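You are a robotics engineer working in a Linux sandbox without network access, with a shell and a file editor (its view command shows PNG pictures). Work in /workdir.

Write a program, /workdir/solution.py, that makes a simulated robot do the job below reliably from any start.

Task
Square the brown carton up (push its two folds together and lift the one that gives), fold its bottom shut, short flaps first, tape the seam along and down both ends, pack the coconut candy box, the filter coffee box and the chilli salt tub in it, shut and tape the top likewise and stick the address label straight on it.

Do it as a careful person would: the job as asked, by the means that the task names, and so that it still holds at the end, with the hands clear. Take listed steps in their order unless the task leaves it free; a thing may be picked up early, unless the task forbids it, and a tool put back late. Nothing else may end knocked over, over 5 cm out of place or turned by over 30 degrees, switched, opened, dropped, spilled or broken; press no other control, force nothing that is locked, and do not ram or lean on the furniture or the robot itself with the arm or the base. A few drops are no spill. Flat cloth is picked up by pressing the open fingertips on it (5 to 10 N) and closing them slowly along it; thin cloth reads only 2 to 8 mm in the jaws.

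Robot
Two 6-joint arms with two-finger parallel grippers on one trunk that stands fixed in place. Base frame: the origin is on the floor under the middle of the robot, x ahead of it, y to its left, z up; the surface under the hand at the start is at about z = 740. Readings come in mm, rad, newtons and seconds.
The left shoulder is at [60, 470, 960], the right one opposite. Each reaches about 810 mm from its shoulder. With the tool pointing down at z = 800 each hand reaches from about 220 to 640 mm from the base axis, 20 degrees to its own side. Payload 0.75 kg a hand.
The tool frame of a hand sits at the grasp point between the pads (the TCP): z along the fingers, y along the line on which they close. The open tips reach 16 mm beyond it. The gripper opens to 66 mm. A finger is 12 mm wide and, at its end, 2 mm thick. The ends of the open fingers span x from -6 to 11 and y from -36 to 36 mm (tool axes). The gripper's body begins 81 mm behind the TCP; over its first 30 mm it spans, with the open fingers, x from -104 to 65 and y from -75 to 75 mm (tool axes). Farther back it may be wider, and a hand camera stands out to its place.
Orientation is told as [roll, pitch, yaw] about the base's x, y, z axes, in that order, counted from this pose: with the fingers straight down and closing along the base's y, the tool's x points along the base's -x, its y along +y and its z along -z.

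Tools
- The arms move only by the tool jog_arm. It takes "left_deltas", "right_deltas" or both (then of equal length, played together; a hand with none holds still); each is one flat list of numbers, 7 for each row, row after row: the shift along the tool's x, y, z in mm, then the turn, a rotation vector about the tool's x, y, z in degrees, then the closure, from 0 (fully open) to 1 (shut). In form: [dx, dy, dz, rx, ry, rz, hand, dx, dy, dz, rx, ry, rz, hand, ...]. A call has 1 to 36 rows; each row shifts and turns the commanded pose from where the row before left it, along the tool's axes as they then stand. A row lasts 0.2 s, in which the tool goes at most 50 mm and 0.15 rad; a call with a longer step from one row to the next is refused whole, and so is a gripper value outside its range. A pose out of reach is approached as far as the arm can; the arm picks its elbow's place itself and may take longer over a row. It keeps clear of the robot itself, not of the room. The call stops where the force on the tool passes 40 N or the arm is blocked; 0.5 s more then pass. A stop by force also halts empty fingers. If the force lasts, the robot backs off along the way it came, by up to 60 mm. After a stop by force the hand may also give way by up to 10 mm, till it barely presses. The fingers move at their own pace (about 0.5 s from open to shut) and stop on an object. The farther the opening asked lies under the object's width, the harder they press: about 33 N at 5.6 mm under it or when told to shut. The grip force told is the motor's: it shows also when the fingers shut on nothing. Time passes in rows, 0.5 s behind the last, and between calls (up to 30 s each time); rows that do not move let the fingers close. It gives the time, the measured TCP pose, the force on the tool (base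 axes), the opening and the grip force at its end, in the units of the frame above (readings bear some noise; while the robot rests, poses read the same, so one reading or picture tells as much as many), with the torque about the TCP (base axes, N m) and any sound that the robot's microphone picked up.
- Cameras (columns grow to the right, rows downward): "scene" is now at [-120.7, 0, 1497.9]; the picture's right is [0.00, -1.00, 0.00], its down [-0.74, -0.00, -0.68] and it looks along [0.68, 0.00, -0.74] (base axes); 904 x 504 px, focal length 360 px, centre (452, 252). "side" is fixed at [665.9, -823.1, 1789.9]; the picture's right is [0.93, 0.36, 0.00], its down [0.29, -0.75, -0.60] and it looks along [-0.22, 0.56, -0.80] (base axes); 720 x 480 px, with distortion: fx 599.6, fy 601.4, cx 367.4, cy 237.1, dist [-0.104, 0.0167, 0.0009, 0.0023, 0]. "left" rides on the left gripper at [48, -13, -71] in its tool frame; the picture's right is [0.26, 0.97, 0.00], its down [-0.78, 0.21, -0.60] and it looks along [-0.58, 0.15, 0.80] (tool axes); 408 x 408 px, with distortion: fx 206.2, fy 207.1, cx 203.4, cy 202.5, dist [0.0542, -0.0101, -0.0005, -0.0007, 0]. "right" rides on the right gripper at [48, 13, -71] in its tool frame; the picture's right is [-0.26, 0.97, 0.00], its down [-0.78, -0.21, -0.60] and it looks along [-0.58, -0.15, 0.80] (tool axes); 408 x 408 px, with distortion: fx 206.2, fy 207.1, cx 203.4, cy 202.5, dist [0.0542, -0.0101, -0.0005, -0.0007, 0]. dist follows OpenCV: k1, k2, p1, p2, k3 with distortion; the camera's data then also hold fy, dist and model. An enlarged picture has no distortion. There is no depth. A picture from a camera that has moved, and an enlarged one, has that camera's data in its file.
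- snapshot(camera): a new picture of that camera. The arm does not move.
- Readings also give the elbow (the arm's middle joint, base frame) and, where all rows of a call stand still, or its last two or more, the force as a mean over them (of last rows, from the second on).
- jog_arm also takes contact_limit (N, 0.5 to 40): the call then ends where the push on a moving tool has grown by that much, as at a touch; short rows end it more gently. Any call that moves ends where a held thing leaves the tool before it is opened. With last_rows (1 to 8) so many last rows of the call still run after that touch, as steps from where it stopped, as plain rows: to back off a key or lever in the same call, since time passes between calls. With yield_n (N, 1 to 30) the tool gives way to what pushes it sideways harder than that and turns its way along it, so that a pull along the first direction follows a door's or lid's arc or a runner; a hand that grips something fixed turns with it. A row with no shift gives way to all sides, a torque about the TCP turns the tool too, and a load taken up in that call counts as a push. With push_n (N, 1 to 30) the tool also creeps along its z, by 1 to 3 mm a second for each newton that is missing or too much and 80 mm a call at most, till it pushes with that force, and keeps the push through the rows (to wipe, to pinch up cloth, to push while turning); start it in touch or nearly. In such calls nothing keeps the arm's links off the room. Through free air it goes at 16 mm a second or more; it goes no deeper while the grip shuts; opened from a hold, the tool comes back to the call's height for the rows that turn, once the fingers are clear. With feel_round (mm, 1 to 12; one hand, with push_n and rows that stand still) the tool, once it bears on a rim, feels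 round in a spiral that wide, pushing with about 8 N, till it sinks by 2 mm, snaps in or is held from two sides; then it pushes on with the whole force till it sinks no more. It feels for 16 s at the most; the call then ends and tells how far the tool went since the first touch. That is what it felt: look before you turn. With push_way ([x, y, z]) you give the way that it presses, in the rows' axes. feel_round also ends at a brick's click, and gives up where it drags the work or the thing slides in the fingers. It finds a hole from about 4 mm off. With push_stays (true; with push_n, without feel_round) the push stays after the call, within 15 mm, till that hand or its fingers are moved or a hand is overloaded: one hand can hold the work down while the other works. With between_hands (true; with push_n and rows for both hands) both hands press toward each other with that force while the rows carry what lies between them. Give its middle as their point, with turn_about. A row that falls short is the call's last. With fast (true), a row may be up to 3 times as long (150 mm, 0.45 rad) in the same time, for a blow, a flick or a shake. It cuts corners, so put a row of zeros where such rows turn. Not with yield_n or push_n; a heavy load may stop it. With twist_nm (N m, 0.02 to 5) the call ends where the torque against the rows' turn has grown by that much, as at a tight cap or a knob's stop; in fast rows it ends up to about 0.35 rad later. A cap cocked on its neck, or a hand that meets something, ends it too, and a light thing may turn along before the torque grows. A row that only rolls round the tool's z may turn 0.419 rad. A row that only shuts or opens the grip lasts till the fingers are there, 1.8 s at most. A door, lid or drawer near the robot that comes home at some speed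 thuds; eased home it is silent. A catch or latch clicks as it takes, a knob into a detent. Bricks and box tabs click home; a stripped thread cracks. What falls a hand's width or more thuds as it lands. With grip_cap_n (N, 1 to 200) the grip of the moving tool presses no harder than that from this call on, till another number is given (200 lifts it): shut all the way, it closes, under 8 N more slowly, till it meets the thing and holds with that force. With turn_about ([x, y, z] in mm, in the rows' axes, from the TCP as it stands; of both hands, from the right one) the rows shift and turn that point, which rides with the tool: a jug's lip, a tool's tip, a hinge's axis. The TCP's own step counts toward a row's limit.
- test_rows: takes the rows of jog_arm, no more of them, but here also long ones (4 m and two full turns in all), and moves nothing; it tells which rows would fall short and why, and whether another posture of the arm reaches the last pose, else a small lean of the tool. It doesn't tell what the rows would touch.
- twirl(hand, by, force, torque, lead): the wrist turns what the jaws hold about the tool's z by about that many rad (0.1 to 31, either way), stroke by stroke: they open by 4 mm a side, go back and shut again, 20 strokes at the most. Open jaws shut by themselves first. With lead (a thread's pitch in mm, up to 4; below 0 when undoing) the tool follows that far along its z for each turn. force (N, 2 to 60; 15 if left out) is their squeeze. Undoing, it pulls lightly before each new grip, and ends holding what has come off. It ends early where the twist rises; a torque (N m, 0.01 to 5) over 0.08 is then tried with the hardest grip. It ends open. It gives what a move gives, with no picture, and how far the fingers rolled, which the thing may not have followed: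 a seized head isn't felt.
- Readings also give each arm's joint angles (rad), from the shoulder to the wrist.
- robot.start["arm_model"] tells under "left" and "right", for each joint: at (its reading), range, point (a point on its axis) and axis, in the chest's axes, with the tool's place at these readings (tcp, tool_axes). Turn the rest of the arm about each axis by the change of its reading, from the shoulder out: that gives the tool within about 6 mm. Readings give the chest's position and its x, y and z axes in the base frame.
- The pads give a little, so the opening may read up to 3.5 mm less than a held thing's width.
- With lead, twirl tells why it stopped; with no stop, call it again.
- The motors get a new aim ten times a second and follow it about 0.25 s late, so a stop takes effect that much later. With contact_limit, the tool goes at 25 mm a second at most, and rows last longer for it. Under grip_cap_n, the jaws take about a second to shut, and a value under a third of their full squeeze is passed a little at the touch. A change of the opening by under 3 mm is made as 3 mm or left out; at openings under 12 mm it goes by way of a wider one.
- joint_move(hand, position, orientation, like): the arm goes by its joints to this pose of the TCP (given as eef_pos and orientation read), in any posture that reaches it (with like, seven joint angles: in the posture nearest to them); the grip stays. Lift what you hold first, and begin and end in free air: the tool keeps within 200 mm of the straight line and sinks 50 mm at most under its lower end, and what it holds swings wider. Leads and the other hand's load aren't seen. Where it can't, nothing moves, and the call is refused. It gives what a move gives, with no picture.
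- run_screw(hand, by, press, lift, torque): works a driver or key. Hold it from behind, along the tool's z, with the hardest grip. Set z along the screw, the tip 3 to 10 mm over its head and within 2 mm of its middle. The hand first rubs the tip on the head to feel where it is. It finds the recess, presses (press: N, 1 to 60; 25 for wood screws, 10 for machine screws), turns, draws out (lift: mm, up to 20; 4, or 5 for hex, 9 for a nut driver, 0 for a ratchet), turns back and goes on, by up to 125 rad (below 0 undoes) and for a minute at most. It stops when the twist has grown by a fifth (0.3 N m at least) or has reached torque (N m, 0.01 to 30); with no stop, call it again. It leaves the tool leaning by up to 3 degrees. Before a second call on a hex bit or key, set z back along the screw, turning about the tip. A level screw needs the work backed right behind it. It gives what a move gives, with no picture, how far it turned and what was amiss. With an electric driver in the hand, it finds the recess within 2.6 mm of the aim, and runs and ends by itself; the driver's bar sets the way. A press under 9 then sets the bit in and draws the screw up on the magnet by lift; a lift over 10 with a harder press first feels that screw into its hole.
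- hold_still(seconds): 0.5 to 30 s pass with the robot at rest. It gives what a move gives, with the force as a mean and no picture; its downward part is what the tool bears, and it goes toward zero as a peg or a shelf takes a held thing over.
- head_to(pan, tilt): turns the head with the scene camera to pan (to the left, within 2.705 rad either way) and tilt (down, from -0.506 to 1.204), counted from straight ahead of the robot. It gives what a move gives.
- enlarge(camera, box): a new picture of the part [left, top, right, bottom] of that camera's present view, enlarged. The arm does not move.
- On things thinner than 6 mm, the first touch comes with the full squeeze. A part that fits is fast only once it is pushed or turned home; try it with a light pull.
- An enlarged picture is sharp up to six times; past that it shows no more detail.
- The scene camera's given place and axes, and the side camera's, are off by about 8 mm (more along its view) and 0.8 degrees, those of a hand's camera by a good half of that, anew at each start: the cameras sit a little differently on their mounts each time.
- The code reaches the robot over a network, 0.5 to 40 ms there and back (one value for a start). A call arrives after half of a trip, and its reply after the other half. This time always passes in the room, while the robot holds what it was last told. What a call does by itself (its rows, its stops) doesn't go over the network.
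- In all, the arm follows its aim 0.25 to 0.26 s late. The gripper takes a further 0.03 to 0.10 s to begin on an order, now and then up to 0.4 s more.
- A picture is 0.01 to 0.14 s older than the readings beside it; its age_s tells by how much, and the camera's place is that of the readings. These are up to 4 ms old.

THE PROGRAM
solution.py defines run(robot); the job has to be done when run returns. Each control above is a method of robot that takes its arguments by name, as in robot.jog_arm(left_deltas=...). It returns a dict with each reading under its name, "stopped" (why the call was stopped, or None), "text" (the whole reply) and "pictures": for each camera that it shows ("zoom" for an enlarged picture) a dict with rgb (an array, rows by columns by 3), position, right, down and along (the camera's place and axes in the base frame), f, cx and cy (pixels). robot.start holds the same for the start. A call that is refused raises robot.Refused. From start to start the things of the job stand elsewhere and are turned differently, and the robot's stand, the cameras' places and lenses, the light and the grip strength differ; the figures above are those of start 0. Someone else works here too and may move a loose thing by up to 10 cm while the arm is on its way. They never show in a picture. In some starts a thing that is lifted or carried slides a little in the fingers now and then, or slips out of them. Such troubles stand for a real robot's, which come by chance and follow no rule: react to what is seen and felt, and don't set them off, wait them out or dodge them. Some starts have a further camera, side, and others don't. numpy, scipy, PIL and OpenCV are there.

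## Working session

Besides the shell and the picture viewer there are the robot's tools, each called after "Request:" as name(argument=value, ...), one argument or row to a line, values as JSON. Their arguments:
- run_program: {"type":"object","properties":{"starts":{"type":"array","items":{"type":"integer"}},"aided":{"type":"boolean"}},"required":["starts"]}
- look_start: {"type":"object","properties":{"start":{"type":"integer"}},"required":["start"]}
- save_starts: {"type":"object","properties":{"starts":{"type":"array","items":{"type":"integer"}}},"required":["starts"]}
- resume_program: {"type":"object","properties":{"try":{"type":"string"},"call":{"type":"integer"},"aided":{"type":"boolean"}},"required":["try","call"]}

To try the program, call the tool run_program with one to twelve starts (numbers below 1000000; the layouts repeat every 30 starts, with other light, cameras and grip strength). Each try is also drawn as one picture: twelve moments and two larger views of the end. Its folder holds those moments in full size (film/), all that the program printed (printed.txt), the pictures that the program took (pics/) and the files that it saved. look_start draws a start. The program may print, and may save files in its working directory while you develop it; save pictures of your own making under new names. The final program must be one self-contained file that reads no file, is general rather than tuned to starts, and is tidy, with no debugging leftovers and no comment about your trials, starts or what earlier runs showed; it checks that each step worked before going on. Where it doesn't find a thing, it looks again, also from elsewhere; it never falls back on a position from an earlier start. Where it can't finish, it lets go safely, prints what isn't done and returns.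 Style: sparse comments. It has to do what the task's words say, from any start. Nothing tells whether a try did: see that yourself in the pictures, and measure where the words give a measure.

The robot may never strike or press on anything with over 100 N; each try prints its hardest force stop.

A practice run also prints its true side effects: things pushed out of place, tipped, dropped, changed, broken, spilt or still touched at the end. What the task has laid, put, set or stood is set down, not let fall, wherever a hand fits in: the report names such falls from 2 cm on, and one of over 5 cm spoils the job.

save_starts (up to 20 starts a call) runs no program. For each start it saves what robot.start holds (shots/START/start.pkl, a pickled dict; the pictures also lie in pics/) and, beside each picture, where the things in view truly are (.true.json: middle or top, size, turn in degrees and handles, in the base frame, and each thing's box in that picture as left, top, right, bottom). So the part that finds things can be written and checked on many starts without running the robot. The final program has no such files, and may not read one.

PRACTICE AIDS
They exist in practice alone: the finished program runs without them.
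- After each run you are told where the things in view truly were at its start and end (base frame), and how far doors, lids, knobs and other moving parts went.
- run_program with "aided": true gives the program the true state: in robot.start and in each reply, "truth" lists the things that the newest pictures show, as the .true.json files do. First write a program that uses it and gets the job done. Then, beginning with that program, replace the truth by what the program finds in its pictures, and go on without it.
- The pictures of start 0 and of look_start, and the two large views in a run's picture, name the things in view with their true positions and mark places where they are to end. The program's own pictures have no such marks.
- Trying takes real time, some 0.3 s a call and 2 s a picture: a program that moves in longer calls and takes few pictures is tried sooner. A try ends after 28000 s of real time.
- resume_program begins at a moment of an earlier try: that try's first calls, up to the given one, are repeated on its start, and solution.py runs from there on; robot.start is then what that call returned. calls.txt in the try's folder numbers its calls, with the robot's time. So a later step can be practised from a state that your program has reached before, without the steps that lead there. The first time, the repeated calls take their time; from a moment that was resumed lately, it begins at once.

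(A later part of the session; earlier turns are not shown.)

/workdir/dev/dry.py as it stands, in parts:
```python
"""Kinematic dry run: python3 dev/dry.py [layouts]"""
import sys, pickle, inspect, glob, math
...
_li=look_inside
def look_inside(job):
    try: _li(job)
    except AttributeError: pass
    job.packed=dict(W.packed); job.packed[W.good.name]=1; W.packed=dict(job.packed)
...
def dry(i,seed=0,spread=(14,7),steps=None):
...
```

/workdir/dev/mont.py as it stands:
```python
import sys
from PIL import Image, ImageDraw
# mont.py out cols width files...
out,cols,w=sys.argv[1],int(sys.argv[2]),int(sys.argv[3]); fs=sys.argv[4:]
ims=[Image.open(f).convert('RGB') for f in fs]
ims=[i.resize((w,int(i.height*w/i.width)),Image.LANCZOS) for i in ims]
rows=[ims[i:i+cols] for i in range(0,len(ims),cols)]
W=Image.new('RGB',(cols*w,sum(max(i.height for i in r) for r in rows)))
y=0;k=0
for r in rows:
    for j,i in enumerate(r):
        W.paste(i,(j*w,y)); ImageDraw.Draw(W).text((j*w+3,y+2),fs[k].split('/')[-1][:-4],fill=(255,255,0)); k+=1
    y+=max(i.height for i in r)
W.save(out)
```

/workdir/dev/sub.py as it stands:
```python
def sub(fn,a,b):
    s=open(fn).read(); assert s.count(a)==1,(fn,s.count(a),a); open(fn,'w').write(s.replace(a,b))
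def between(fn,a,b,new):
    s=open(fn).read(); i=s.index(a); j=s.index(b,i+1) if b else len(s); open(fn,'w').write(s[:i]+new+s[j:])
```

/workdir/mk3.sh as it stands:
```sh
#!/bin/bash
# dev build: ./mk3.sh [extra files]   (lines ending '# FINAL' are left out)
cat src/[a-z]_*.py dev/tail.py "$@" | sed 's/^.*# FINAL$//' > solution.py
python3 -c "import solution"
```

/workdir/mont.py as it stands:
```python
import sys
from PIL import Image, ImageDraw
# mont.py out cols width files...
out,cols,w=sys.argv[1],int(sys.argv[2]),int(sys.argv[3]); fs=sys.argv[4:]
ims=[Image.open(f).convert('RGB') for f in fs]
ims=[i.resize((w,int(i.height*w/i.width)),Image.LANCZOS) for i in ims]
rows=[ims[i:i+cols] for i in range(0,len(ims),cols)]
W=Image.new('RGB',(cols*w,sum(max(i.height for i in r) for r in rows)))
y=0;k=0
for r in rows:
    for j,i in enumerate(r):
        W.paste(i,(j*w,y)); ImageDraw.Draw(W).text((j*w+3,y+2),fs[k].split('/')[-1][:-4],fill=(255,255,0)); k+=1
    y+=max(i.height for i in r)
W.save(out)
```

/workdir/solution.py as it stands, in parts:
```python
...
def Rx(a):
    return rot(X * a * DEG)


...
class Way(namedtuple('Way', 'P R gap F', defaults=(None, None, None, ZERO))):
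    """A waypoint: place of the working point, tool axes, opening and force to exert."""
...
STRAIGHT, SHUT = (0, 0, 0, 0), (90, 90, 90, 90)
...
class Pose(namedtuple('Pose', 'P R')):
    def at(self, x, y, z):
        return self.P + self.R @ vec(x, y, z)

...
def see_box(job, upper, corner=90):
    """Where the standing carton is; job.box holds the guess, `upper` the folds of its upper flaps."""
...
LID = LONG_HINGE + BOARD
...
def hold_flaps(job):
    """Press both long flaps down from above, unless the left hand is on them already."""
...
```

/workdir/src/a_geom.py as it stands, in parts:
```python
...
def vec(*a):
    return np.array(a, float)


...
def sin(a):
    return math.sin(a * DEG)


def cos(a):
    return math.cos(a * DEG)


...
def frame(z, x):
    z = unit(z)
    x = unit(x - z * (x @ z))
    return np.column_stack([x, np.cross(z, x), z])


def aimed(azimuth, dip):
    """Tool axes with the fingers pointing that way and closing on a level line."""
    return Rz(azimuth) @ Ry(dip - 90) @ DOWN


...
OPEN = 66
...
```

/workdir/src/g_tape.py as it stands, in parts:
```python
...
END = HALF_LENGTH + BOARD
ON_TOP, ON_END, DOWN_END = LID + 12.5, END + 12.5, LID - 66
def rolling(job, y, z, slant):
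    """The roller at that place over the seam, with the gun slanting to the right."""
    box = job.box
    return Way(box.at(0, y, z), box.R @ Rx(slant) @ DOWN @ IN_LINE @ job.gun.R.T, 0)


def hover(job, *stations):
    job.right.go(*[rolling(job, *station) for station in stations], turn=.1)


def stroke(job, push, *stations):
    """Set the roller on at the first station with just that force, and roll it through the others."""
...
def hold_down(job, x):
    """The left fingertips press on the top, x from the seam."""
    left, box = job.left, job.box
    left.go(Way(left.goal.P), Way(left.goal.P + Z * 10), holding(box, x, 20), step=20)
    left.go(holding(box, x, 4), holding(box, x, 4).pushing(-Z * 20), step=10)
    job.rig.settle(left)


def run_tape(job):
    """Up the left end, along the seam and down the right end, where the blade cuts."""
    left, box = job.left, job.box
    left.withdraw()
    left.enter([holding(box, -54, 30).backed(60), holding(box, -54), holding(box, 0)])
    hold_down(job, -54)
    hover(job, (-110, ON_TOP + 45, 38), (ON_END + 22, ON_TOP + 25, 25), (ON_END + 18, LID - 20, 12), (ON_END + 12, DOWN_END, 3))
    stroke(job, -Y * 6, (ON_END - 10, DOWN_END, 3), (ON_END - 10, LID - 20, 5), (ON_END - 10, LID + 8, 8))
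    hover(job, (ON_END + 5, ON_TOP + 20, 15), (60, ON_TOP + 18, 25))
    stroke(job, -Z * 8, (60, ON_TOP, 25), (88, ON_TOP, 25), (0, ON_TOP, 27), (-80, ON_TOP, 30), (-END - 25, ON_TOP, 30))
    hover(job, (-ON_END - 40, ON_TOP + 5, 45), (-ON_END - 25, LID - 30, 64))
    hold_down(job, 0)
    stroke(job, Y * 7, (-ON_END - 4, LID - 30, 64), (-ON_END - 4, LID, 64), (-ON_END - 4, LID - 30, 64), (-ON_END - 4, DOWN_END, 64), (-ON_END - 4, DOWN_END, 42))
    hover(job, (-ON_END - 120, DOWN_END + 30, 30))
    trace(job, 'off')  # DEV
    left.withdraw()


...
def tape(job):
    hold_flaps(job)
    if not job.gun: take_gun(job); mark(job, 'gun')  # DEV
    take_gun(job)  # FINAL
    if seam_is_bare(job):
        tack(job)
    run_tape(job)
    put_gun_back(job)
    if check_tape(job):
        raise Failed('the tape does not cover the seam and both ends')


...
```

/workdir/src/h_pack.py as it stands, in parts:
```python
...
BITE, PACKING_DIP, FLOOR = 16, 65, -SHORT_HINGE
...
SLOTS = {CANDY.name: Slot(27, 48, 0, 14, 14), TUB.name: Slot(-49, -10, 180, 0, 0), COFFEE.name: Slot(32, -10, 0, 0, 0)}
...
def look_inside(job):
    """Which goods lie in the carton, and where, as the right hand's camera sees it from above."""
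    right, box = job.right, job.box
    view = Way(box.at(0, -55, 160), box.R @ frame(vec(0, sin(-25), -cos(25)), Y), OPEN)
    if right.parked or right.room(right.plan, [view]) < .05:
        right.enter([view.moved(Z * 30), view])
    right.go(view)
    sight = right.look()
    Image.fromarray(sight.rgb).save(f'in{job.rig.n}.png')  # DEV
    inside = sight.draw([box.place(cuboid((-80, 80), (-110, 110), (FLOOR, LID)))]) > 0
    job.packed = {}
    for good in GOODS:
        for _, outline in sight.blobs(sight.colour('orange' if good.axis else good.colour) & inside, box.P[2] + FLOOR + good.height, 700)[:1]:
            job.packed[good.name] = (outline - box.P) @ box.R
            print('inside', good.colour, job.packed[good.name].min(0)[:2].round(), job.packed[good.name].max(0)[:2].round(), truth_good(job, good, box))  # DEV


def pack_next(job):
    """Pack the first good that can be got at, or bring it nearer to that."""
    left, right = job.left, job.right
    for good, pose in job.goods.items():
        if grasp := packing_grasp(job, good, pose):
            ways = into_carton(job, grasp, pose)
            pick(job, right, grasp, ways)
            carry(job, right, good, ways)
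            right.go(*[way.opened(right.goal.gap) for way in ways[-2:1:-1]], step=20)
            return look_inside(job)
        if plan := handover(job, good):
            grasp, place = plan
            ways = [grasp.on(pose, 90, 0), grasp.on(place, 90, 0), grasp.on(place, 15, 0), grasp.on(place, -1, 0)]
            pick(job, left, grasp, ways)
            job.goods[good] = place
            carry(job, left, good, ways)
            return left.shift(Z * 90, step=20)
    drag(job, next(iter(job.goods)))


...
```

```bash
cd /workdir; cat dev/lg.sh; for s in 24 19 18 3; do echo "== $s"; grep -E '^(MARK|Trouble|  FAILED|STOP|SHORT|on |at |off|\[|squeeze|lifted|rolled|low|down)' runs/082_start$s/log.txt | sed 's/ F\[[^]]*\]//g; s/aim //' | cut -c1-150; done
```

```text
#!/bin/bash
# lg.sh RUN [grep pattern] : print logs of a run
for d in /workdir/runs/$1_start*; do echo "=== ${d##*/}"; grep -E "${2:-.}" $d/log.txt | sed -e 's/np.float32//g' | cut -c1-${3:-230}; done
== 24
MARK survey 51 t 54
MARK square_up 153 t 183
squeeze l [3 3 0] w58 r [2 -2 -1] w58 | true [379 -203 824] 2.0 tilt 0 wall 90.2 bot [0, 0, 1, 0] top [0, 0, 0, 0]
rolled l [4 3 -4] w58 r [0 -2 -1] w58 | true [366 -221 961] -1.0 tilt 90 wall 91.6 bot [0, 0, 1, 0] top [0, 0, 0, 0]
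down l [6 3 1] w58 r [0 -2 5] w58 | true [366 -221 871] -2.0 tilt 90 wall 92.8 bot [0, 0, 1, 0] top [0, 0, 0, 0]
MARK stand 177 t 215
STOP 202 stopped in row 3 (right hand): the held thing left the tool; the commanded pose is now the measured one
MARK shut 226 t 290
MARK gun 243 t 309
[0.02, 0.02, 0.0, 0.01, 0.01, 0.0, 0.01]
on [0 0 66] lag [-3 -3 -1] w22 true [12 -1 65] psi 40 tilt -2 box [-11 -2 0] ['rip']
at [0 -70 66] lag [-3 -2 -3] w22 true [17 -65 66] psi 41 tilt -2 box [-11 -2 0] ['rip']
[0.02, 0.53, 0.64, 0.65, 0.64, 0.63, 0.64]
on [0 98 -12] lag [-2 0 -1] w23 true [9 129 -11] psi 10 tilt 0 box [-11 -2 0] 
at [0 98 34] lag [-3 -1 2] w23 true [8 127 39] psi 12 tilt 0 box [-11 -2 0] ['rip']
at [0 98 62] lag [6 -19 3] w22 true [10 78 66] psi 7 tilt -0 box [-8 -2 0] ['rip']
on [0 60 67] lag [-2 -2 0] w22 true [3 56 66] psi 24 tilt -2 box [-8 -2 0] ['snap, rip']
at [0 88 67] lag [1 -3 0] w22 true [5 85 66] psi 25 tilt -2 box [-8 -2 0] ['rip']
at [0 0 67] lag [0 1 0] w22 true [10 2 66] psi 27 tilt -2 box [-9 -2 0] ['rip, rip']
at [0 -80 67] lag [-4 -1 -1] w22 true [10 -76 66] psi 30 tilt -2 box [-9 -2 0] ['rip, rip']
at [0 -138 67] lag [-5 -9 -9] w22 true [14 -142 57] psi 29 tilt -3 box [-10 -2 0] ['rip']
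on [0 -120 24] lag [-1 1 5] w23 true [8 -127 9] psi 59 tilt -5 box [-10 -2 0] ['rip']
at [0 -120 54] lag [-1 2 2] w23 true [9 -127 36] psi 59 tilt -5 box [-10 -2 0] ['rip']
at [0 -120 24] lag [1 2 5] w23 true [12 -128 7] psi 58 tilt -4 box [-10 -2 0] ['rip']
at [0 -120 -12] lag [1 2 4] w23 true [10 -128 -30] psi 58 tilt -5 box [-10 -2 0] 
at [0 -120 -12] lag [5 3 10] w23 true [15 -133 -18] psi 38 tilt -2 box [-10 -2 0] 
off [0 -246 18] lag [1 1 0] w23 true [19 -263 6] psi 24 tilt -3 box [-10 -2 0] ['snap']
[0.72, 0.69, 0.68, 0.67, 0.67, 0.66, 0.65, 0.63, 0.63, 0.63, 0.63, 0.63, 0.65, 0.63, 0.63, 0.64, 0.64]
[0.37, 0.33, 0.24, 0.18]
[0.54, 0.49, 0.43, 0.36]
MARK tape 334 t 411
squeeze l [5 4 -6] w58 r [3 -4 0] w58 | true [352 -218 872] -2.0 tilt 90 wall 91.4 bot [90, 90, 90, 94] top [1, 0, 0, 0]
lifted l [6 4 -5] w58 r [0 -1 -1] w58 | true [352 -216 894] -2.0 tilt 90 wall 91.4 bot [90, 90, 90, 94] top [1, 0, 0, 0]
rolled l [-4 0 -8] w58 r [4 -5 2] w58 | true [367 -224 866] 0.0 tilt 89 wall 91.4 bot [90, 90, 90, 90] top [1, 0, 0, 0]
low l [2 4 -10] w58 r [3 -4 4] w58 | true [358 -222 796] 2.0 tilt 90 wall 91.4 bot [90, 90, 90, 90] top [1, 0, 0, 0]
down l [6 5 -4] w58 r [3 -5 4] w58 | true [358 -221 794] 2.0 tilt 90 wall 91.4 bot [90, 90, 90, 90] top [1, 0, 0, 0]
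MARK turn_over 363 t 445
== 19
MARK survey 51 t 56
MARK square_up 135 t 162
squeeze l [4 1 -1] w58 r [4 -2 -1] w58 | true [374 -136 824] 0.0 tilt 0 wall 90.2 bot [0, 0, 0, 0] top [0, 0, 1, 0]
rolled l [5 4 -2] w58 r [-2 2 0] w58 | true [370 -218 962] -2.0 tilt 90 wall 92.0 bot [0, 0, 0, 0] top [0, 0, 1, 0]
down l [6 2 5] w58 r [-1 0 6] w58 | true [370 -219 872] -2.0 tilt 90 wall 92.1 bot [0, 0, 0, 0] top [1, 0, 1, 0]
MARK stand 159 t 193
STOP 184 stopped in row 2 (right hand): the held thing left the tool; the commanded pose is now the measured one
MARK shut 208 t 268
MARK gun 229 t 292
[0.04, 0.02, 0.01, 0.02, 0.01, 0.01, 0.0]
on [0 0 48] lag [-1 -2 -3] w23 true [1 19 67] psi 47 tilt -2 box [-4 0 0] ['rip', 'rip']
at [0 -70 48] lag [-6 -1 -6] w23 true [0 -48 67] psi 47 tilt -2 box [-4 0 0] ['rip']
[0.48, 0.47, 0.48, 0.48, 0.48, 0.49, 0.49]
on [0 88 -12] lag [-2 -1 0] w26 true [3 125 -9] psi 12 tilt -1 box [-4 0 0] 
at [0 88 34] lag [-2 -4 0] w26 true [3 125 39] psi 14 tilt -1 box [-4 0 0] ['rip']
at [0 88 62] lag [11 -28 2] w22 true [19 62 66] psi 6 tilt 0 box [-4 0 0] ['rip']
on [0 60 63] lag [-3 -2 0] w22 true [5 58 66] psi 25 tilt -0 box [-4 0 0] ['snap, rip']
at [0 88 63] lag [2 -4 1] w22 true [11 84 66] psi 25 tilt 0 box [-4 0 0] ['rip']
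at [0 0 63] lag [-4 -1 -2] w22 true [8 6 66] psi 29 tilt 0 box [-4 0 0] ['rip, rip']
at [0 -80 63] lag [-3 -5 -6] w22 true [10 -71 66] psi 33 tilt 0 box [-4 0 0] ['rip, rip']
at [0 -138 63] lag [-9 -9 -13] w22 true [2 -160 49] psi 26 tilt -1 box [-4 0 0] ['rip']
on [0 -108 24] lag [-3 1 6] w26 true [9 -127 10] psi 58 tilt 2 box [-4 0 0] ['rip']
at [0 -108 54] lag [-6 4 4] w27 true [7 -127 36] psi 57 tilt 1 box [-4 0 0] ['rip']
at [0 -108 24] lag [-3 5 8] w27 true [10 -127 6] psi 57 tilt 2 box [-4 0 0] ['rip']
at [0 -108 -12] lag [-1 5 9] w27 true [12 -128 -30] psi 57 tilt 2 box [-4 0 0] 
at [0 -108 -12] lag [5 4 12] w27 true [13 -134 -15] psi 36 tilt 1 box [-4 0 0] 
off [0 -246 18] lag [-1 3 1] w23 true [9 -262 16] psi 26 tilt 1 box [-4 0 0] ['snap']
[0.56, 0.54, 0.54, 0.53, 0.5, 0.49, 0.48, 0.47, 0.48, 0.47, 0.45, 0.47, 0.5, 0.49, 0.5, 0.47, 0.51]
[0.36, 0.36, 0.31, 0.31]
[0.54, 0.52, 0.5, 0.51]
MARK tape 332 t 403
squeeze l [5 4 -3] w58 r [-1 -3 -4] w58 | true [366 -216 871] -4.0 tilt 90 wall 90.7 bot [90, 90, 90, 96] top [1, 0, 0, 0]
lifted l [5 3 -3] w58 r [-1 0 -2] w58 | true [366 -214 896] -4.0 tilt 90 wall 90.7 bot [90, 90, 90, 96] top [1, 0, 0, 0]
rolled l [-1 2 -7] w58 r [1 -2 1] w58 | true [369 -221 866] 0.0 tilt 89 wall 90.7 bot [90, 90, 90, 92] top [1, 0, 0, 0]
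low l [4 5 -8] w58 r [-1 -3 0] w58 | true [364 -220 793] 0.0 tilt 90 wall 90.7 bot [90, 90, 90, 91] top [1, 0, 0, 0]
down l [7 6 -4] w58 r [-1 -3 1] w58 | true [364 -220 792] 0.0 tilt 90 wall 90.7 bot [90, 90, 90, 91] top [1, 0, 0, 0]
MARK turn_over 361 t 437
== 18
MARK survey 51 t 54
MARK square_up 134 t 158
squeeze l [4 3 0] w58 r [2 -1 0] w58 | true [378 -56 824] 3.0 tilt 0 wall 90.1 bot [0, 0, 0, 0] top [0, 0, 0, 0]
rolled l [9 7 -5] w58 r [-4 4 -2] w58 | true [366 -216 957] -4.0 tilt 90 wall 95.4 bot [0, 0, 0, 0] top [0, 0, 0, 0]
down l [9 5 6] w58 r [-1 3 7] w58 | true [368 -218 871] -4.0 tilt 90 wall 94.9 bot [0, 0, 0, 0] top [1, 0, 0, 0]
MARK stand 158 t 189
MARK shut 206 t 262
MARK gun 223 t 283
[0.01, 0.01, 0.0, 0.02, 0.02, 0.01, 0.01]
on [0 0 68] lag [-1 -2 -1] w22 true [7 7 67] psi 41 tilt 1 box [-4 0 0] ['rip']
at [0 -70 68] lag [-3 -2 -4] w22 true [6 -60 66] psi 42 tilt 0 box [-4 0 0] ['rip, rip']
[0.68, 0.68, 0.67, 0.67, 0.66, 0.66, 0.66]
on [0 95 -12] lag [-2 -1 -1] w23 true [-2 127 -27] psi 11 tilt -1 box [-6 0 0] 
at [0 95 34] lag [-4 -1 0] w23 true [-4 126 21] psi 13 tilt -2 box [-6 0 0] ['rip']
at [0 95 62] lag [-3 -2 -3] w23 true [-1 128 49] psi 16 tilt -2 box [-6 0 0] ['rip']
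on [0 60 78] lag [-2 -1 0] w22 true [2 68 66] psi 26 tilt -1 box [-6 0 0] ['rip']
at [0 88 78] lag [2 -1 1] w22 true [4 94 66] psi 26 tilt -1 box [-6 0 0] ['rip']
at [0 0 78] lag [-1 2 0] w22 true [3 14 66] psi 29 tilt -1 box [-6 0 0] ['rip, rip']
at [0 -80 78] lag [-2 0 0] w22 true [3 -69 66] psi 31 tilt -1 box [-6 0 0] ['rip, rip']
at [0 -138 78] lag [-5 -7 -9] w22 true [2 -137 57] psi 29 tilt -2 box [-6 0 0] ['rip']
on [0 -125 24] lag [-2 1 5] w23 true [5 -125 3] psi 59 tilt -1 box [-6 0 0] ['rip']
at [0 -125 54] lag [-2 1 2] w23 true [4 -127 26] psi 57 tilt -2 box [-6 0 0] ['rip']
at [0 -125 24] lag [-2 3 5] w23 true [7 -126 0] psi 58 tilt -1 box [-6 0 0] ['rip']
at [0 -125 -12] lag [-1 3 5] w23 true [6 -127 -36] psi 57 tilt -1 box [-6 0 0] 
at [0 -125 -12] lag [4 -3 9] w23 true [10 -139 -28] psi 37 tilt -0 box [-6 0 0] 
off [0 -246 18] lag [2 3 1] w23 true [10 -259 -2] psi 24 tilt -1 box [-6 0 0] ['snap']
[0.71, 0.7, 0.7, 0.69, 0.68, 0.68, 0.68, 0.66, 0.66, 0.66, 0.65, 0.65, 0.66, 0.65, 0.64, 0.66, 0.65]
[0.42, 0.34, 0.27, 0.19]
[0.45, 0.38, 0.31, 0.21]
MARK tape 313 t 383
squeeze l [2 3 -5] w58 r [-1 -3 -1] w58 | true [360 -222 872] -4.0 tilt 90 wall 91.7 bot [90, 90, 90, 93] top [1, 0, 0, 0]
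lifted l [4 3 -3] w58 r [-3 -1 -2] w58 | true [360 -221 894] -3.0 tilt 90 wall 91.7 bot [90, 90, 90, 93] top [1, 0, 0, 0]
rolled l [-5 0 -7] w58 r [4 -4 1] w58 | true [364 -224 865] 1.0 tilt 90 wall 91.6 bot [90, 90, 90, 90] top [1, 0, 0, 0]
low l [-1 2 -7] w58 r [1 -4 2] w58 | true [360 -222 794] 1.0 tilt 90 wall 91.6 bot [90, 90, 90, 90] top [1, 0, 0, 0]
down l [3 5 -6] w58 r [0 -3 1] w58 | true [360 -220 793] 2.0 tilt 90 wall 91.6 bot [90, 90, 90, 90] top [1, 0, 0, 0]
MARK turn_over 342 t 418
== 3
MARK survey 51 t 55
MARK square_up 135 t 165
Trouble standing it bottom up: joint_move was refused: it found no way there; nothing moved.
  FAILED call 143 t 174 l [-1 0 -3] w58 r [2 0 -6] w62 | true [378 -89 824] 3.0 tilt 0 wall 92.1 bot [0, 0, 0, 0] top [0, 0, 1, 0] ['enter:395', 'ente
squeeze l [3 1 -1] w58 r [3 -3 -1] w58 | true [379 -88 824] 3.0 tilt 0 wall 89.9 bot [0, 0, 0, 0] top [0, 0, 1, 0]
rolled l [11 7 -4] w58 r [-4 5 -1] w59 | true [368 -218 961] -6.0 tilt 90 wall 97.0 bot [0, 0, 0, 0] top [0, 0, 1, 0]
down l [11 5 3] w58 r [-2 3 5] w59 | true [368 -220 872] -5.0 tilt 90 wall 96.4 bot [0, 0, 0, 0] top [0, 0, 1, 0]
MARK stand 170 t 204
STOP 195 stopped in row 3 (right hand): the held thing left the tool; the commanded pose is now the measured one
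MARK shut 219 t 279
MARK gun 236 t 300
[0.0, 0.0, 0.01, 0.01, 0.0, 0.0, 0.01]
on [0 0 60] lag [-1 -1 -1] w22 true [3 2 66] psi 41 tilt -2 box [-9 -2 0] ['rip']
at [0 -70 60] lag [-4 0 -4] w22 true [5 -62 66] psi 43 tilt -2 box [-9 -2 0] ['rip, rip']
[0.67, 0.65, 0.62, 0.62, 0.63, 0.61, 0.62]
on [0 95 -12] lag [-1 -1 -1] w23 true [3 125 -13] psi 10 tilt -1 box [-11 -2 0] 
at [0 95 34] lag [0 -1 2] w23 true [3 126 39] psi 13 tilt -1 box [-11 -2 0] ['rip']
at [0 95 62] lag [14 -24 3] w22 true [22 75 66] psi 7 tilt 0 box [-11 -2 0] ['rip']
on [0 60 64] lag [2 -4 0] w22 true [12 58 66] psi 25 tilt -0 box [-11 -2 0] ['snap, rip']
at [0 88 64] lag [4 -2 0] w22 true [13 90 66] psi 26 tilt -0 box [-11 -2 0] ['rip']
at [0 0 64] lag [-1 2 -1] w22 true [12 7 66] psi 28 tilt -0 box [-11 -2 0] ['rip, rip']
at [0 -80 64] lag [-2 1 -2] w22 true [14 -73 67] psi 32 tilt -0 box [-11 -2 0] ['rip']
at [0 -138 64] lag [-7 -9 -12] w22 true [12 -143 55] psi 30 tilt -2 box [-12 -2 0] ['snap']
on [0 -113 24] lag [-1 0 4] w23 true [16 -126 11] psi 60 tilt -0 box [-12 -2 0] ['rip']
at [0 -113 54] lag [0 1 1] w23 true [20 -126 39] psi 59 tilt 0 box [-12 -2 0] 
at [0 -113 24] lag [3 1 6] w23 true [23 -126 13] psi 59 tilt 1 box [-12 -2 0] 
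at [0 -113 -12] lag [2 1 6] w23 true [21 -126 -23] psi 59 tilt 1 box [-12 -2 0] 
at [0 -113 -12] lag [4 1 8] w23 true [23 -131 -14] psi 38 tilt 1 box [-12 -2 0] 
off [0 -246 18] lag [0 3 1] w23 true [23 -262 13] psi 26 tilt 1 box [-12 -2 0] ['snap']
[0.01, 0.01, 0.0, 0.66, 0.64, 0.64, 0.62, 0.62, 0.61, 0.61, 0.61, 0.62, 0.62, 0.61, 0.62, 0.63, 0.64]
[0.5, 0.39, 0.35, 0.26]
[0.02, 0.47, 0.5, 0.02]
Trouble taping the bottom: the tape does not cover the seam and both ends.
  FAILED call 330 t 407 l [0 -1 -2] w66 r [1 -1 1] w66 | true [359 -221 871] -8.0 tilt 90 wall 92.2 bot [90, 90, 90, 94] top [1, 0, 0, 0] []
MARK gun 360 t 442
[0.65, 0.63, 0.61, 0.62, 0.62, 0.61, 0.61]
on [0 95 -12] lag [-3 -1 -1] w23 true [-5 126 -12] psi 10 tilt -2 box [-2 -3 0] 
at [0 95 34] lag [-4 -1 -1] w23 true [-6 126 36] psi 13 tilt -2 box [-2 -3 0] ['rip']
at [0 95 62] lag [8 -19 2] w22 true [13 80 66] psi 8 tilt 1 box [-2 -3 0] ['rip']
on [0 60 64] lag [-1 -2 0] w22 true [3 63 66] psi 26 tilt 0 box [-2 -3 0] ['rip']
at [0 88 64] lag [2 -2 -1] w22 true [5 91 66] psi 26 tilt 0 box [-2 -3 0] ['rip']
at [0 0 64] lag [-3 -1 -2] w22 true [3 5 66] psi 29 tilt 0 box [-3 -3 0] ['rip, rip']
at [0 -80 64] lag [-3 -1 -2] w22 true [4 -74 66] psi 32 tilt 0 box [-3 -3 0] ['rip, rip']
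at [0 -138 64] lag [-6 -9 -10] w22 true [1 -143 56] psi 30 tilt -1 box [-3 -3 0] ['rip']
on [0 -115 24] lag [-4 1 4] w23 true [0 -127 12] psi 60 tilt -0 box [-3 -2 0] ['rip']
at [0 -115 54] lag [-2 4 4] w23 true [5 -125 43] psi 60 tilt -1 box [-4 0 0] ['rip']
at [0 -115 24] lag [-3 6 8] w23 true [6 -126 15] psi 60 tilt -1 box [-4 2 0] ['rip']
at [0 -115 -12] lag [-4 6 8] w23 true [4 -126 -20] psi 60 tilt -1 box [-4 2 0] 
at [0 -115 -12] lag [2 10 11] w23 true [8 -130 -13] psi 38 tilt -0 box [-4 2 0] ['snap']
off [0 -246 18] lag [1 2 2] w22 true [12 -249 20] psi 31 tilt -0 box [-4 2 0] 
[0.68, 0.67, 0.66, 0.66, 0.67, 0.65, 0.63, 0.61, 0.62, 0.61, 0.62, 0.61, 0.63, 0.62, 0.63, 0.63, 0.64]
[0.24, 0.34, 0.32, 0.23]
[0.54, 0.51, 0.45, 0.42]
MARK tape 440 t 537
squeeze l [5 4 -4] w58 r [-1 -3 -1] w58 | true [359 -216 871] -11.0 tilt 90 wall 92.2 bot [90, 90, 90, 94] top [1, 0, 0, 0]
lifted l [6 4 -3] w58 r [-2 0 0] w58 | true [359 -214 896] -11.0 tilt 90 wall 92.2 bot [90, 90, 90, 94] top [1, 0, 0, 0]
rolled l [-2 1 -7] w58 r [5 -4 2] w58 | true [363 -226 866] 1.0 tilt 90 wall 92.2 bot [90, 90, 90, 91] top [1, 0, 0, 0]
low l [3 6 -10] w58 r [0 -3 2] w58 | true [363 -223 794] 2.0 tilt 90 wall 92.2 bot [90, 90, 90, 90] top [1, 0, 0, 0]
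down l [7 6 -5] w58 r [0 -3 2] w58 | true [363 -222 793] 2.0 tilt 90 wall 92.2 bot [90, 90, 90, 90] top [1, 0, 0, 0]
MARK turn_over 469 t 573
```

```bash
cd /workdir; cat > /tmp/p.py <<'E'
import sys; sys.path.insert(0,'dev')
from sub import *
sub('src/g_tape.py',"""    hold_flaps(job)
    if not job.gun: take""","""    hold_flaps(job)
    see_box(job, SHUT)
    if not job.gun: take""")
sub('src/g_tape.py',"""    hover(job, (-ON_END - 40, ON_TOP + 5, 45), (-ON_END - 25, LID - 30, 64))
    hold_down(job, 0)
    stroke(job, Y * 7, (-ON_END - 4, LID - 30, 64), (-ON_END - 4, LID, 64), (-ON_END - 4, LID - 30, 64), (-ON_END - 4, DOWN_END, 64), (-ON_END - 4, DOWN_END, 42))
""","""    hover(job, (-ON_END - 40, ON_TOP + 5, 45), (-ON_END - 25, LID - 20, 64))
    hold_down(job, 0)
    stroke(job, Y * 7, *[(-ON_END - 4, LID - depth, slant) for depth, slant in ((20, 64), (-6, 64), (56, 64), (56, 42))])
""")
sub('src/g_tape.py',"(ON_END - 10, DOWN_END, 3), (ON_END - 10, LID - 20, 5), (ON_END - 10, LID + 8, 8))","(ON_END - 10, DOWN_END, 3), (ON_END - 10, LID + 6, 8))")
sub('src/g_tape.py',"(88, ON_TOP, 25), (0, ON_TOP, 27), (-80, ON_TOP, 30), (-END - 25, ON_TOP, 30))","(95, ON_TOP, 25), (-END - 25, ON_TOP, 30))")
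sub('src/g_tape.py',"return Way(box.at(0, y, z), box.R @ Rx(slant)","return Way(box.at((-2, -2, -10, 8, -16, 14)[job.tries], y, z), box.R @ Rx(slant)")
sub('src/g_tape.py',"< .12]","< .1]")
E
python3 /tmp/p.py; ./mk3.sh; grep -n "FAILED" runs/082_start3/log.txt | head -1; sed -n 393,396p runs/082_start3/solution.py; sed -n 136,146p runs/082_start3/calls.txt
```

```text
26:  FAILED call 143 t 174 l [-1 0 -3] F[2 0 3] w58 r [2 0 -6] F[5 1 3] w62 | true [378 -89 824] 3.0 tilt 0 wall 92.1 bot [0, 0, 0, 0] top [0, 0, 1, 0] ['enter:395', 'enter:324', 'jump:284']
    def enter(self, pairs):
        for arm, ways in zip(self.arms, zip(*pairs)):
            arm.enter(ways)

136 164.9 s enlarge
137 165.1 s snapshot
138 167.2 s jog_arm
139 168.3 s joint_move
140 171.2 s joint_move
141 172.8 s joint_move
142 174.0 s jog_arm
143 174.1 s snapshot
144 174.2 s enlarge
145 174.6 s enlarge
146 176.8 s jog_arm
```

Request:
resume_program(
  try="082_start18",
  call=342,
  aided=true,
)

```text
start 18: the program ran to its end; ended at 565 s after 155 calls; force stops 0; side effects: none; picture: runs/083_start18/film.png
truly, at the start (base frame, mm): brown carton middle [450.0, -20.0, 742.0], turned -90.0 degrees; coconut candy box middle [326.0, 271.0, 757.0], turned -58.0 degrees; brown carton inside top [405.0, -20.0, 823.0], turned -90.0 degrees; filter coffee box middle [436.0, 320.0, 760.0], turned 79.0 degrees; chilli salt tub middle [445.0, 226.0, 763.0], turned -90.0 degrees; address label middle [555.0, 260.0, 815.0], turned -90.0 degrees; brown carton left bottom flap middle [363.0, 10.0, 748.0], turned to 0.0 degrees (shut 90.0, open 0.0); brown carton front bottom flap middle [359.0, -20.0, 742.0], turned to 0.0 degrees (shut 90.0, open 0.0); brown carton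 left wall middle [450.0, 10.0, 748.0], turned to 2.0 degrees (shut 90.0, open 0.0); brown carton back bottom flap middle [359.0, -180.0, 751.0], turned to 0.0 degrees (shut 90.0, open 0.0); label feeder middle [581.0, 260.0, 777.0], turned -90.0 degrees; brown carton back wall middle [450.0, -180.0, 751.0], turned to 178.0 degrees (shut 90.0, open 0.0); brown carton right bottom flap middle [363.0, -210.0, 745.0], turned to -0.0 degrees (shut 90.0, open 0.0); brown carton left top flap middle [537.0, 10.0, 748.0], turned to 0.0 degrees (shut 90.0, open 0.0); brown carton front top flap middle [541.0, -20.0, 742.0], turned to 0.0 degrees (shut 90.0, open 0.0); brown carton right wall middle [450.0, -210.0, 745.0], turned to 2.0 degrees (shut 90.0, open 0.0)
truly, at the end (base frame, mm): brown carton middle [438.0, -221.0, 792.0], turned -89.0 degrees; coconut candy box middle [371.0, -170.0, 764.0], turned 1.0 degrees; brown carton inside top [356.0, -222.0, 748.0], turned -89.0 degrees; filter coffee box middle [436.0, 320.0, 760.0], turned 79.0 degrees; chilli salt tub middle [303.0, -231.0, 769.0], turned 90.0 degrees; address label middle [555.0, 260.0, 815.0], turned -90.0 degrees; brown carton right top flap middle [358.0, -333.0, 880.0], turned to 0.0 degrees (shut 90.0, open 0.0); brown carton back top flap middle [275.0, -221.0, 884.0], turned to 1.1 degrees (shut 90.0, open 0.0); brown carton right wall middle [357.0, -333.0, 792.0], turned to 90.7 degrees (shut 90.0, open 0.0)
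truly, parts that move: brown carton left bottom flap turns from 90 (shut) to 0 (open) degrees: 0 at the start, 0 to 107.5 on the way, 90 at the end; brown carton front bottom flap turns from 90 (shut) to 0 (open) degrees: 0 at the start, 0 to 90.3 on the way, 90.3 at the end; brown carton left wall turns from 90 (shut) to 0 (open) degrees: 2 at the start, 2 to 135 on the way, 90.7 at the end; brown carton back bottom flap turns from 90 (shut) to 0 (open) degrees: 0 at the start, 0 to 90.6 on the way, 90.3 at the end; brown carton back wall turns from 90 (shut) to 0 (open) degrees: 178 at the start, 45 to 178 on the way, 89.3 at the end; brown carton right bottom flap turns from 90 (shut) to 0 (open) degrees: -0 at the start, -0 to 158.8 on the way, 90 at the end; brown carton left top flap turns from 90 (shut) to 0 (open) degrees: 0 at the start, 0 to 0 on the way, -0 at the end; brown carton front top flap turns from 90 (shut) to 0 (open) degrees: 0 at the start, -1 to 1.1 on the way, -0.3 at the end
Trouble packing the goods: the chilli salt tub is not seen.
Trouble packing the goods: the chilli salt tub is not seen.
Not done: packing the goods, folding the top shut, taping the top, sticking the label on.
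```

```bash
cd /workdir; sed 's/ F\[[^]]*\]//g; s/aim //; s/q[01]\.[0-9]* e[01]\.[0-9]* //g' $(ls -d runs/* | tail -1)/log.txt | grep -v '^box' | cut -c1-220
```

```text
RESTORED ../082_start18/state2.pkl 0.004 418.1 417.6
good green [0.91 0.83] good card [0.88 0.72] good red [0.93 0.74] close left green (0, 85, 0) [0 3] -2.0 1.0 | good [1 2 0] yaw -1 tilt 0
gripped l [-2 1 -2] w50 r [3 -2 -8] w58 | good [1 -1 0] yaw 0 tilt 0
carried l [-3 1 0] w50 r [3 -2 -8] w58 | good [19 276 -37] yaw 30 tilt 0 | true [356 -221 792] 1.0 tilt 90 wall 90.7 b
good green [0.89 0.6] good card [0.88 0.72] good red [0.93 0.74] close right green (0, 65, 14) [5.8 -0.5] 0.0 0.85 | good [0 -1 0] yaw 0 tilt 0
gripped l [1 0 -6] w61 r [-1 -1 -4] w50 | good [0 -1 0] yaw 0 tilt 0
carried l [1 -1 -6] w61 r [0 1 0] w50 | good [14 48 -21] yaw 0 tilt 14 | true [356 -221 792] 1.0 tilt 90 wall 90.7 b
inside green [3 -3670] [39 -2917] | good [14 51 -30] yaw 0 tilt 0
inside red [-572 -828] [-35 -286] | good [85 540 -34] yaw 78 tilt 0
good card [0.88 0.72] close left card (0, 85, 0) [2 0] 0.0 1.0 | good [0 -1 0] yaw -90 tilt 0
gripped l [-3 0 -2] w53 r [2 1 -4] w66 | good [0 0 0] yaw 89 tilt 0
carried l [-3 -1 -1] w53 r [2 1 -4] w66 | good [20 275 -31] yaw -62 tilt 1 | true [356 -221 792] 1.0 tilt 90 wall 90.7 b
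good card [0.88 0.7] close right card (30, 65, 0) [-2 -6.2] 0.0 0.94 | good [-1 0 0] yaw -61 tilt 0
gripped l [1 -1 -6] w66 r [-3 0 -4] w53 | good [-1 1 0] yaw -61 tilt 0
carried l [1 0 -6] w66 r [-2 1 -1] w53 | good [-55 -9 -21] yaw 89 tilt 0 | true [356 -221 792] 1.0 tilt 90 wall 90.7 b
inside green [-6 -3772] [35 -2844] | good [14 51 -30] yaw 0 tilt 0
inside red [-568 -824] [-35 -283] | good [85 540 -34] yaw 78 tilt 0
good card [] good card [] good card [] good card [] Trouble packing the goods: the chilli salt tub is not seen.
  FAILED call 465 t 550 l [0 0 -5] w66 r [2 1 -4] w66 | true [356 -221 792] 1.0 tilt 90 wall 90.7 bot [90, 90, 90, 90] top [1, 0, 0, 0] ['see_goods:910', '<genexpr>:910', 'search:868']
inside green [3 -3725] [38 -3110] | good [14 51 -30] yaw 0 tilt 0
inside red [-579 -832] [-35 -283] | good [85 540 -34] yaw 78 tilt 0
good card [] good card [] good card [] good card [] Trouble packing the goods: the chilli salt tub is not seen.
  FAILED call 494 t 564 l [0 0 -5] w66 r [3 1 -4] w66 | true [356 -221 792] 1.0 tilt 90 wall 90.7 bot [90, 90, 90, 90] top [1, 0, 0, 0] ['see_goods:910', '<genexpr>:910', 'search:868']
Not done: packing the goods, folding the top shut, taping the top, sticking the label on.
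```

```bash
cd /workdir; ls runs/083_start18/*.png; python3 mont.py v/a.png 3 490 $(ls runs/083_start18/in*.png | head -2) runs/083_start18/fail466c.png
```

```text
runs/083_start18/fail466c.png
runs/083_start18/fail466i.png
runs/083_start18/fail495c.png
runs/083_start18/fail495i.png
runs/083_start18/film.png
runs/083_start18/in394.png
runs/083_start18/in446.png
runs/083_start18/in475.png
```

View /workdir/v/a.png

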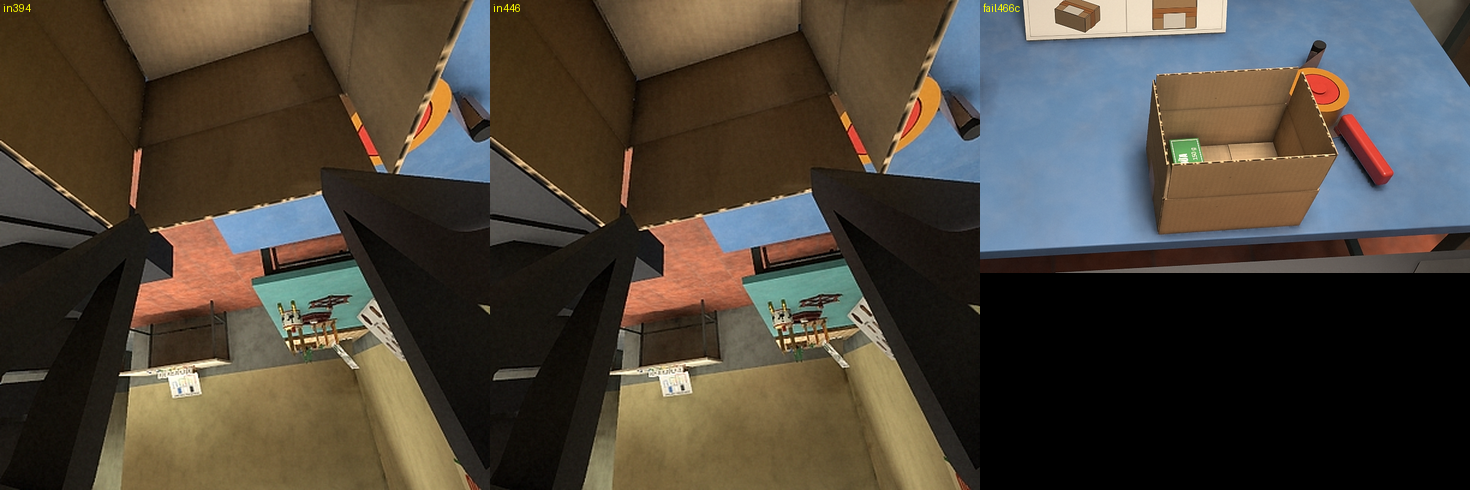

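```bash
cd /workdir; cat > /tmp/p.py <<'E'
import sys; sys.path.insert(0,'dev')
from sub import *
sub('src/h_pack.py','def look_inside(job):','def look_inside(job, azimuth=0):')
sub('src/h_pack.py',"view = Way(box.at(0, -55, 160), box.R @ frame(vec(0, sin(-25), -cos(25)), Y), OPEN)","view = Way(box.at(10 * cos(azimuth), 0, 185), box.R @ aimed(azimuth, 88), OPEN)")
sub('src/h_pack.py',"return look_inside(job)","return look_inside(job, SLOTS[good.name].azimuth)")
sub('src/h_pack.py',"(FLOOR, LID)))]) > 0","(FLOOR, FLOOR + 55)))]) > 0")
sub('dev/dry.py',"""def look_inside(job):
    try: _li(job)""","""def look_inside(job,*a):
    try: _li(job,*a)""")
E
python3 /tmp/p.py; ./mk3.sh; python3 dev/dry.py 0 5 | cut -c1-300
cat > dev/l.sh <<'E'
#!/bin/bash
# l.sh RUN|last [pattern] [width]: compact logs
r=$1; [ "$r" = last ] && r=$(ls /workdir/runs | tail -1 | cut -c1-3)
for d in /workdir/runs/${r}_start*; do echo "== ${d##*/}"; sed 's/ F\[[^]]*\]//g; s/aim //; s/q[01]\.[0-9]* e[01]\.[0-9]* //g; s/good [a-z]* \[[0-9. ]*\] //g; s/np.float32//g' $d/log.txt | grep -E "${2:-.}" | cut -c1-${3:-200}; done
E
chmod +x dev/l.sh
```

```text
0 | 5turn_over.turn_over.r-things=1 | ['lgreen', 'rgreen', 'lcard', 'rcard', 'lred', 'rred']
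5 | 1square_up.square.l-things=3 | ['lgreen', 'rgreen', 'lcard', 'rcard', 'rred']
```

Request:
resume_program(
  try="082_start18",
  call=342,
  aided=true,
)

```text
start 18: the program ran to its end; ended at 632 s after 223 calls; force stops 0; side effects: none; picture: runs/084_start18/film.png
truly, at the start (base frame, mm): brown carton middle [450.0, -20.0, 742.0], turned -90.0 degrees; coconut candy box middle [326.0, 271.0, 757.0], turned -58.0 degrees; brown carton inside top [405.0, -20.0, 823.0], turned -90.0 degrees; filter coffee box middle [436.0, 320.0, 760.0], turned 79.0 degrees; chilli salt tub middle [445.0, 226.0, 763.0], turned -90.0 degrees; address label middle [555.0, 260.0, 815.0], turned -90.0 degrees; brown carton left bottom flap middle [363.0, 10.0, 748.0], turned to 0.0 degrees (shut 90.0, open 0.0); brown carton front bottom flap middle [359.0, -20.0, 742.0], turned to 0.0 degrees (shut 90.0, open 0.0); brown carton left wall middle [450.0, 10.0, 748.0], turned to 2.0 degrees (shut 90.0, open 0.0); brown carton back bottom flap middle [359.0, -180.0, 751.0], turned to 0.0 degrees (shut 90.0, open 0.0); label feeder middle [581.0, 260.0, 777.0], turned -90.0 degrees; brown carton back wall middle [450.0, -180.0, 751.0], turned to 178.0 degrees (shut 90.0, open 0.0); brown carton right bottom flap middle [363.0, -210.0, 745.0], turned to -0.0 degrees (shut 90.0, open 0.0); brown carton left top flap middle [537.0, 10.0, 748.0], turned to 0.0 degrees (shut 90.0, open 0.0); brown carton front top flap middle [541.0, -20.0, 742.0], turned to 0.0 degrees (shut 90.0, open 0.0); brown carton right wall middle [450.0, -210.0, 745.0], turned to 2.0 degrees (shut 90.0, open 0.0)
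truly, at the end (base frame, mm): brown carton middle [439.0, -221.0, 792.0], turned -89.0 degrees; coconut candy box middle [373.0, -170.0, 764.0], turned -178.0 degrees; brown carton inside top [357.0, -222.0, 748.0], turned -89.0 degrees; filter coffee box middle [391.0, -230.0, 766.0], turned 2.0 degrees; chilli salt tub middle [309.0, -231.0, 769.0], turned 62.0 degrees; address label middle [555.0, 260.0, 815.0], turned -90.0 degrees; brown carton right top flap middle [359.0, -333.0, 880.0], turned to 0.0 degrees (shut 90.0, open 0.0); brown carton back top flap middle [276.0, -221.0, 884.0], turned to 1.1 degrees (shut 90.0, open 0.0); brown carton right wall middle [358.0, -333.0, 792.0], turned to 90.7 degrees (shut 90.0, open 0.0); brown carton front top flap middle [439.0, -221.0, 884.0], turned to 0.3 degrees (shut 90.0, open 0.0); red tape gun middle [479.0, -438.0, 769.0], turned 10.0 degrees; brown carton back wall middle [275.0, -221.0, 792.0], turned to 89.3 degrees (shut 90.0, open 0.0)
truly, parts that move: brown carton left bottom flap turns from 90 (shut) to 0 (open) degrees: 0 at the start, 0 to 90 on the way, 90 at the end; brown carton front bottom flap turns from 90 (shut) to 0 (open) degrees: 0 at the start, 0 to 90.3 on the way, 90.3 at the end; brown carton left wall turns from 90 (shut) to 0 (open) degrees: 2 at the start, 2 to 90.7 on the way, 90.7 at the end; brown carton back bottom flap turns from 90 (shut) to 0 (open) degrees: 0 at the start, 0 to 90.3 on the way, 90.2 at the end; brown carton back wall turns from 90 (shut) to 0 (open) degrees: 178 at the start, 89.3 to 178 on the way, 89.3 at the end; brown carton right bottom flap turns from 90 (shut) to 0 (open) degrees: -0 at the start, -0 to 90.6 on the way, 90 at the end; brown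 carton left top flap turns from 90 (shut) to 0 (open) degrees: 0 at the start, 0 to 0 on the way, -0 at the end; brown carton front top flap turns from 90 (shut) to 0 (open) degrees: 0 at the start, -0.3 to 0.5 on the way, 0.3 at the end
Trouble packing the goods: the chilli salt tub is not seen.
Trouble packing the goods: the chilli salt tub is not seen.
Not done: packing the goods, folding the top shut, taping the top, sticking the label on.
```

```bash
cd /workdir; dev/l.sh last | grep -vE '^(box|hover|close|gripped)'
```

```text
== 084_start18
RESTORED ../082_start18/state2.pkl 0.004 418.1 417.6
STOP 363 stopped in row 5 (left hand): the held thing left the tool; the commanded pose is now the measured one
carried l [4 -5 9] w0 r [3 -2 -8] w58 | good [-32 491 -37] yaw -58 tilt 0 | true [356 -221 792] 1.0 tilt 90 wall 90.7 b
carried l [-1 -1 0] w50 r [4 -1 -9] w58 | good [20 274 -37] yaw 29 tilt 0 | true [356 -221 792] 1.0 tilt 90 wall 90.7 b
carried l [1 0 -6] w62 r [1 0 0] w50 | good [14 48 -20] yaw -1 tilt 14 | true [356 -221 792] 1.0 tilt 90 wall 90.7 b
inside green [-40 20] [61 69] | good [15 49 -30] yaw 0 tilt 0
carried l [-2 -2 0] w53 r [1 1 -5] w66 | good [19 274 -31] yaw 88 tilt 0 | true [356 -221 792] 1.0 tilt 90 wall 90.7 b
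carried l [1 0 -5] w66 r [0 0 1] w53 | good [-50 -10 -20] yaw 59 tilt 1 | true [356 -221 792] 1.0 tilt 90 wall 90.7 b
inside green [-31 29] [74 78] | good [16 49 -30] yaw 0 tilt 0
inside card [-67 -18] [-18 25] | good [-50 -9 -25] yaw 61 tilt 5
carried l [-2 -2 -1] w51 r [1 1 -4] w66 | good [21 274 -34] yaw 29 tilt 0 | true [356 -221 792] 1.0 tilt 90 wall 90.7 b
carried l [1 -1 -6] w64 r [1 0 3] w52 | good [34 -10 -18] yaw 0 tilt 1 | true [356 -221 792] 1.0 tilt 90 wall 90.7 b
inside green [-42 21] [63 71] | good [16 51 -30] yaw 1 tilt 0
inside red [-20 -39] [76 16] | good [33 -9 -28] yaw 1 tilt 4
Trouble packing the goods: the chilli salt tub is not seen.
  FAILED call 534 t 617 l [0 -1 -6] w64 r [2 1 -4] w64 | true [356 -221 792] 1.0 tilt 90 wall 90.7 bot [90, 90, 90, 90] top [1, 0, 0, 0] ['see_goods:910', '<genexpr>:910', 'search:868']
inside green [-38 22] [63 71] | good [15 50 -30] yaw 1 tilt 0
inside red [-20 -40] [75 16] | good [32 -10 -28] yaw 1 tilt 4
Trouble packing the goods: the chilli salt tub is not seen.
  FAILED call 562 t 631 l [0 -1 -5] w64 r [2 2 -5] w64 | true [356 -221 792] 1.0 tilt 90 wall 90.7 bot [90, 90, 90, 90] top [1, 0, 0, 0] ['see_goods:910', '<genexpr>:910', 'search:868']
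Not done: packing the goods, folding the top shut, taping the top, sticking the label on.
```

```bash
cd /workdir; python3 mont.py v/a.png 3 490 $(ls runs/084_start18/in*.png | head -3)
```

```text
(no output)
```

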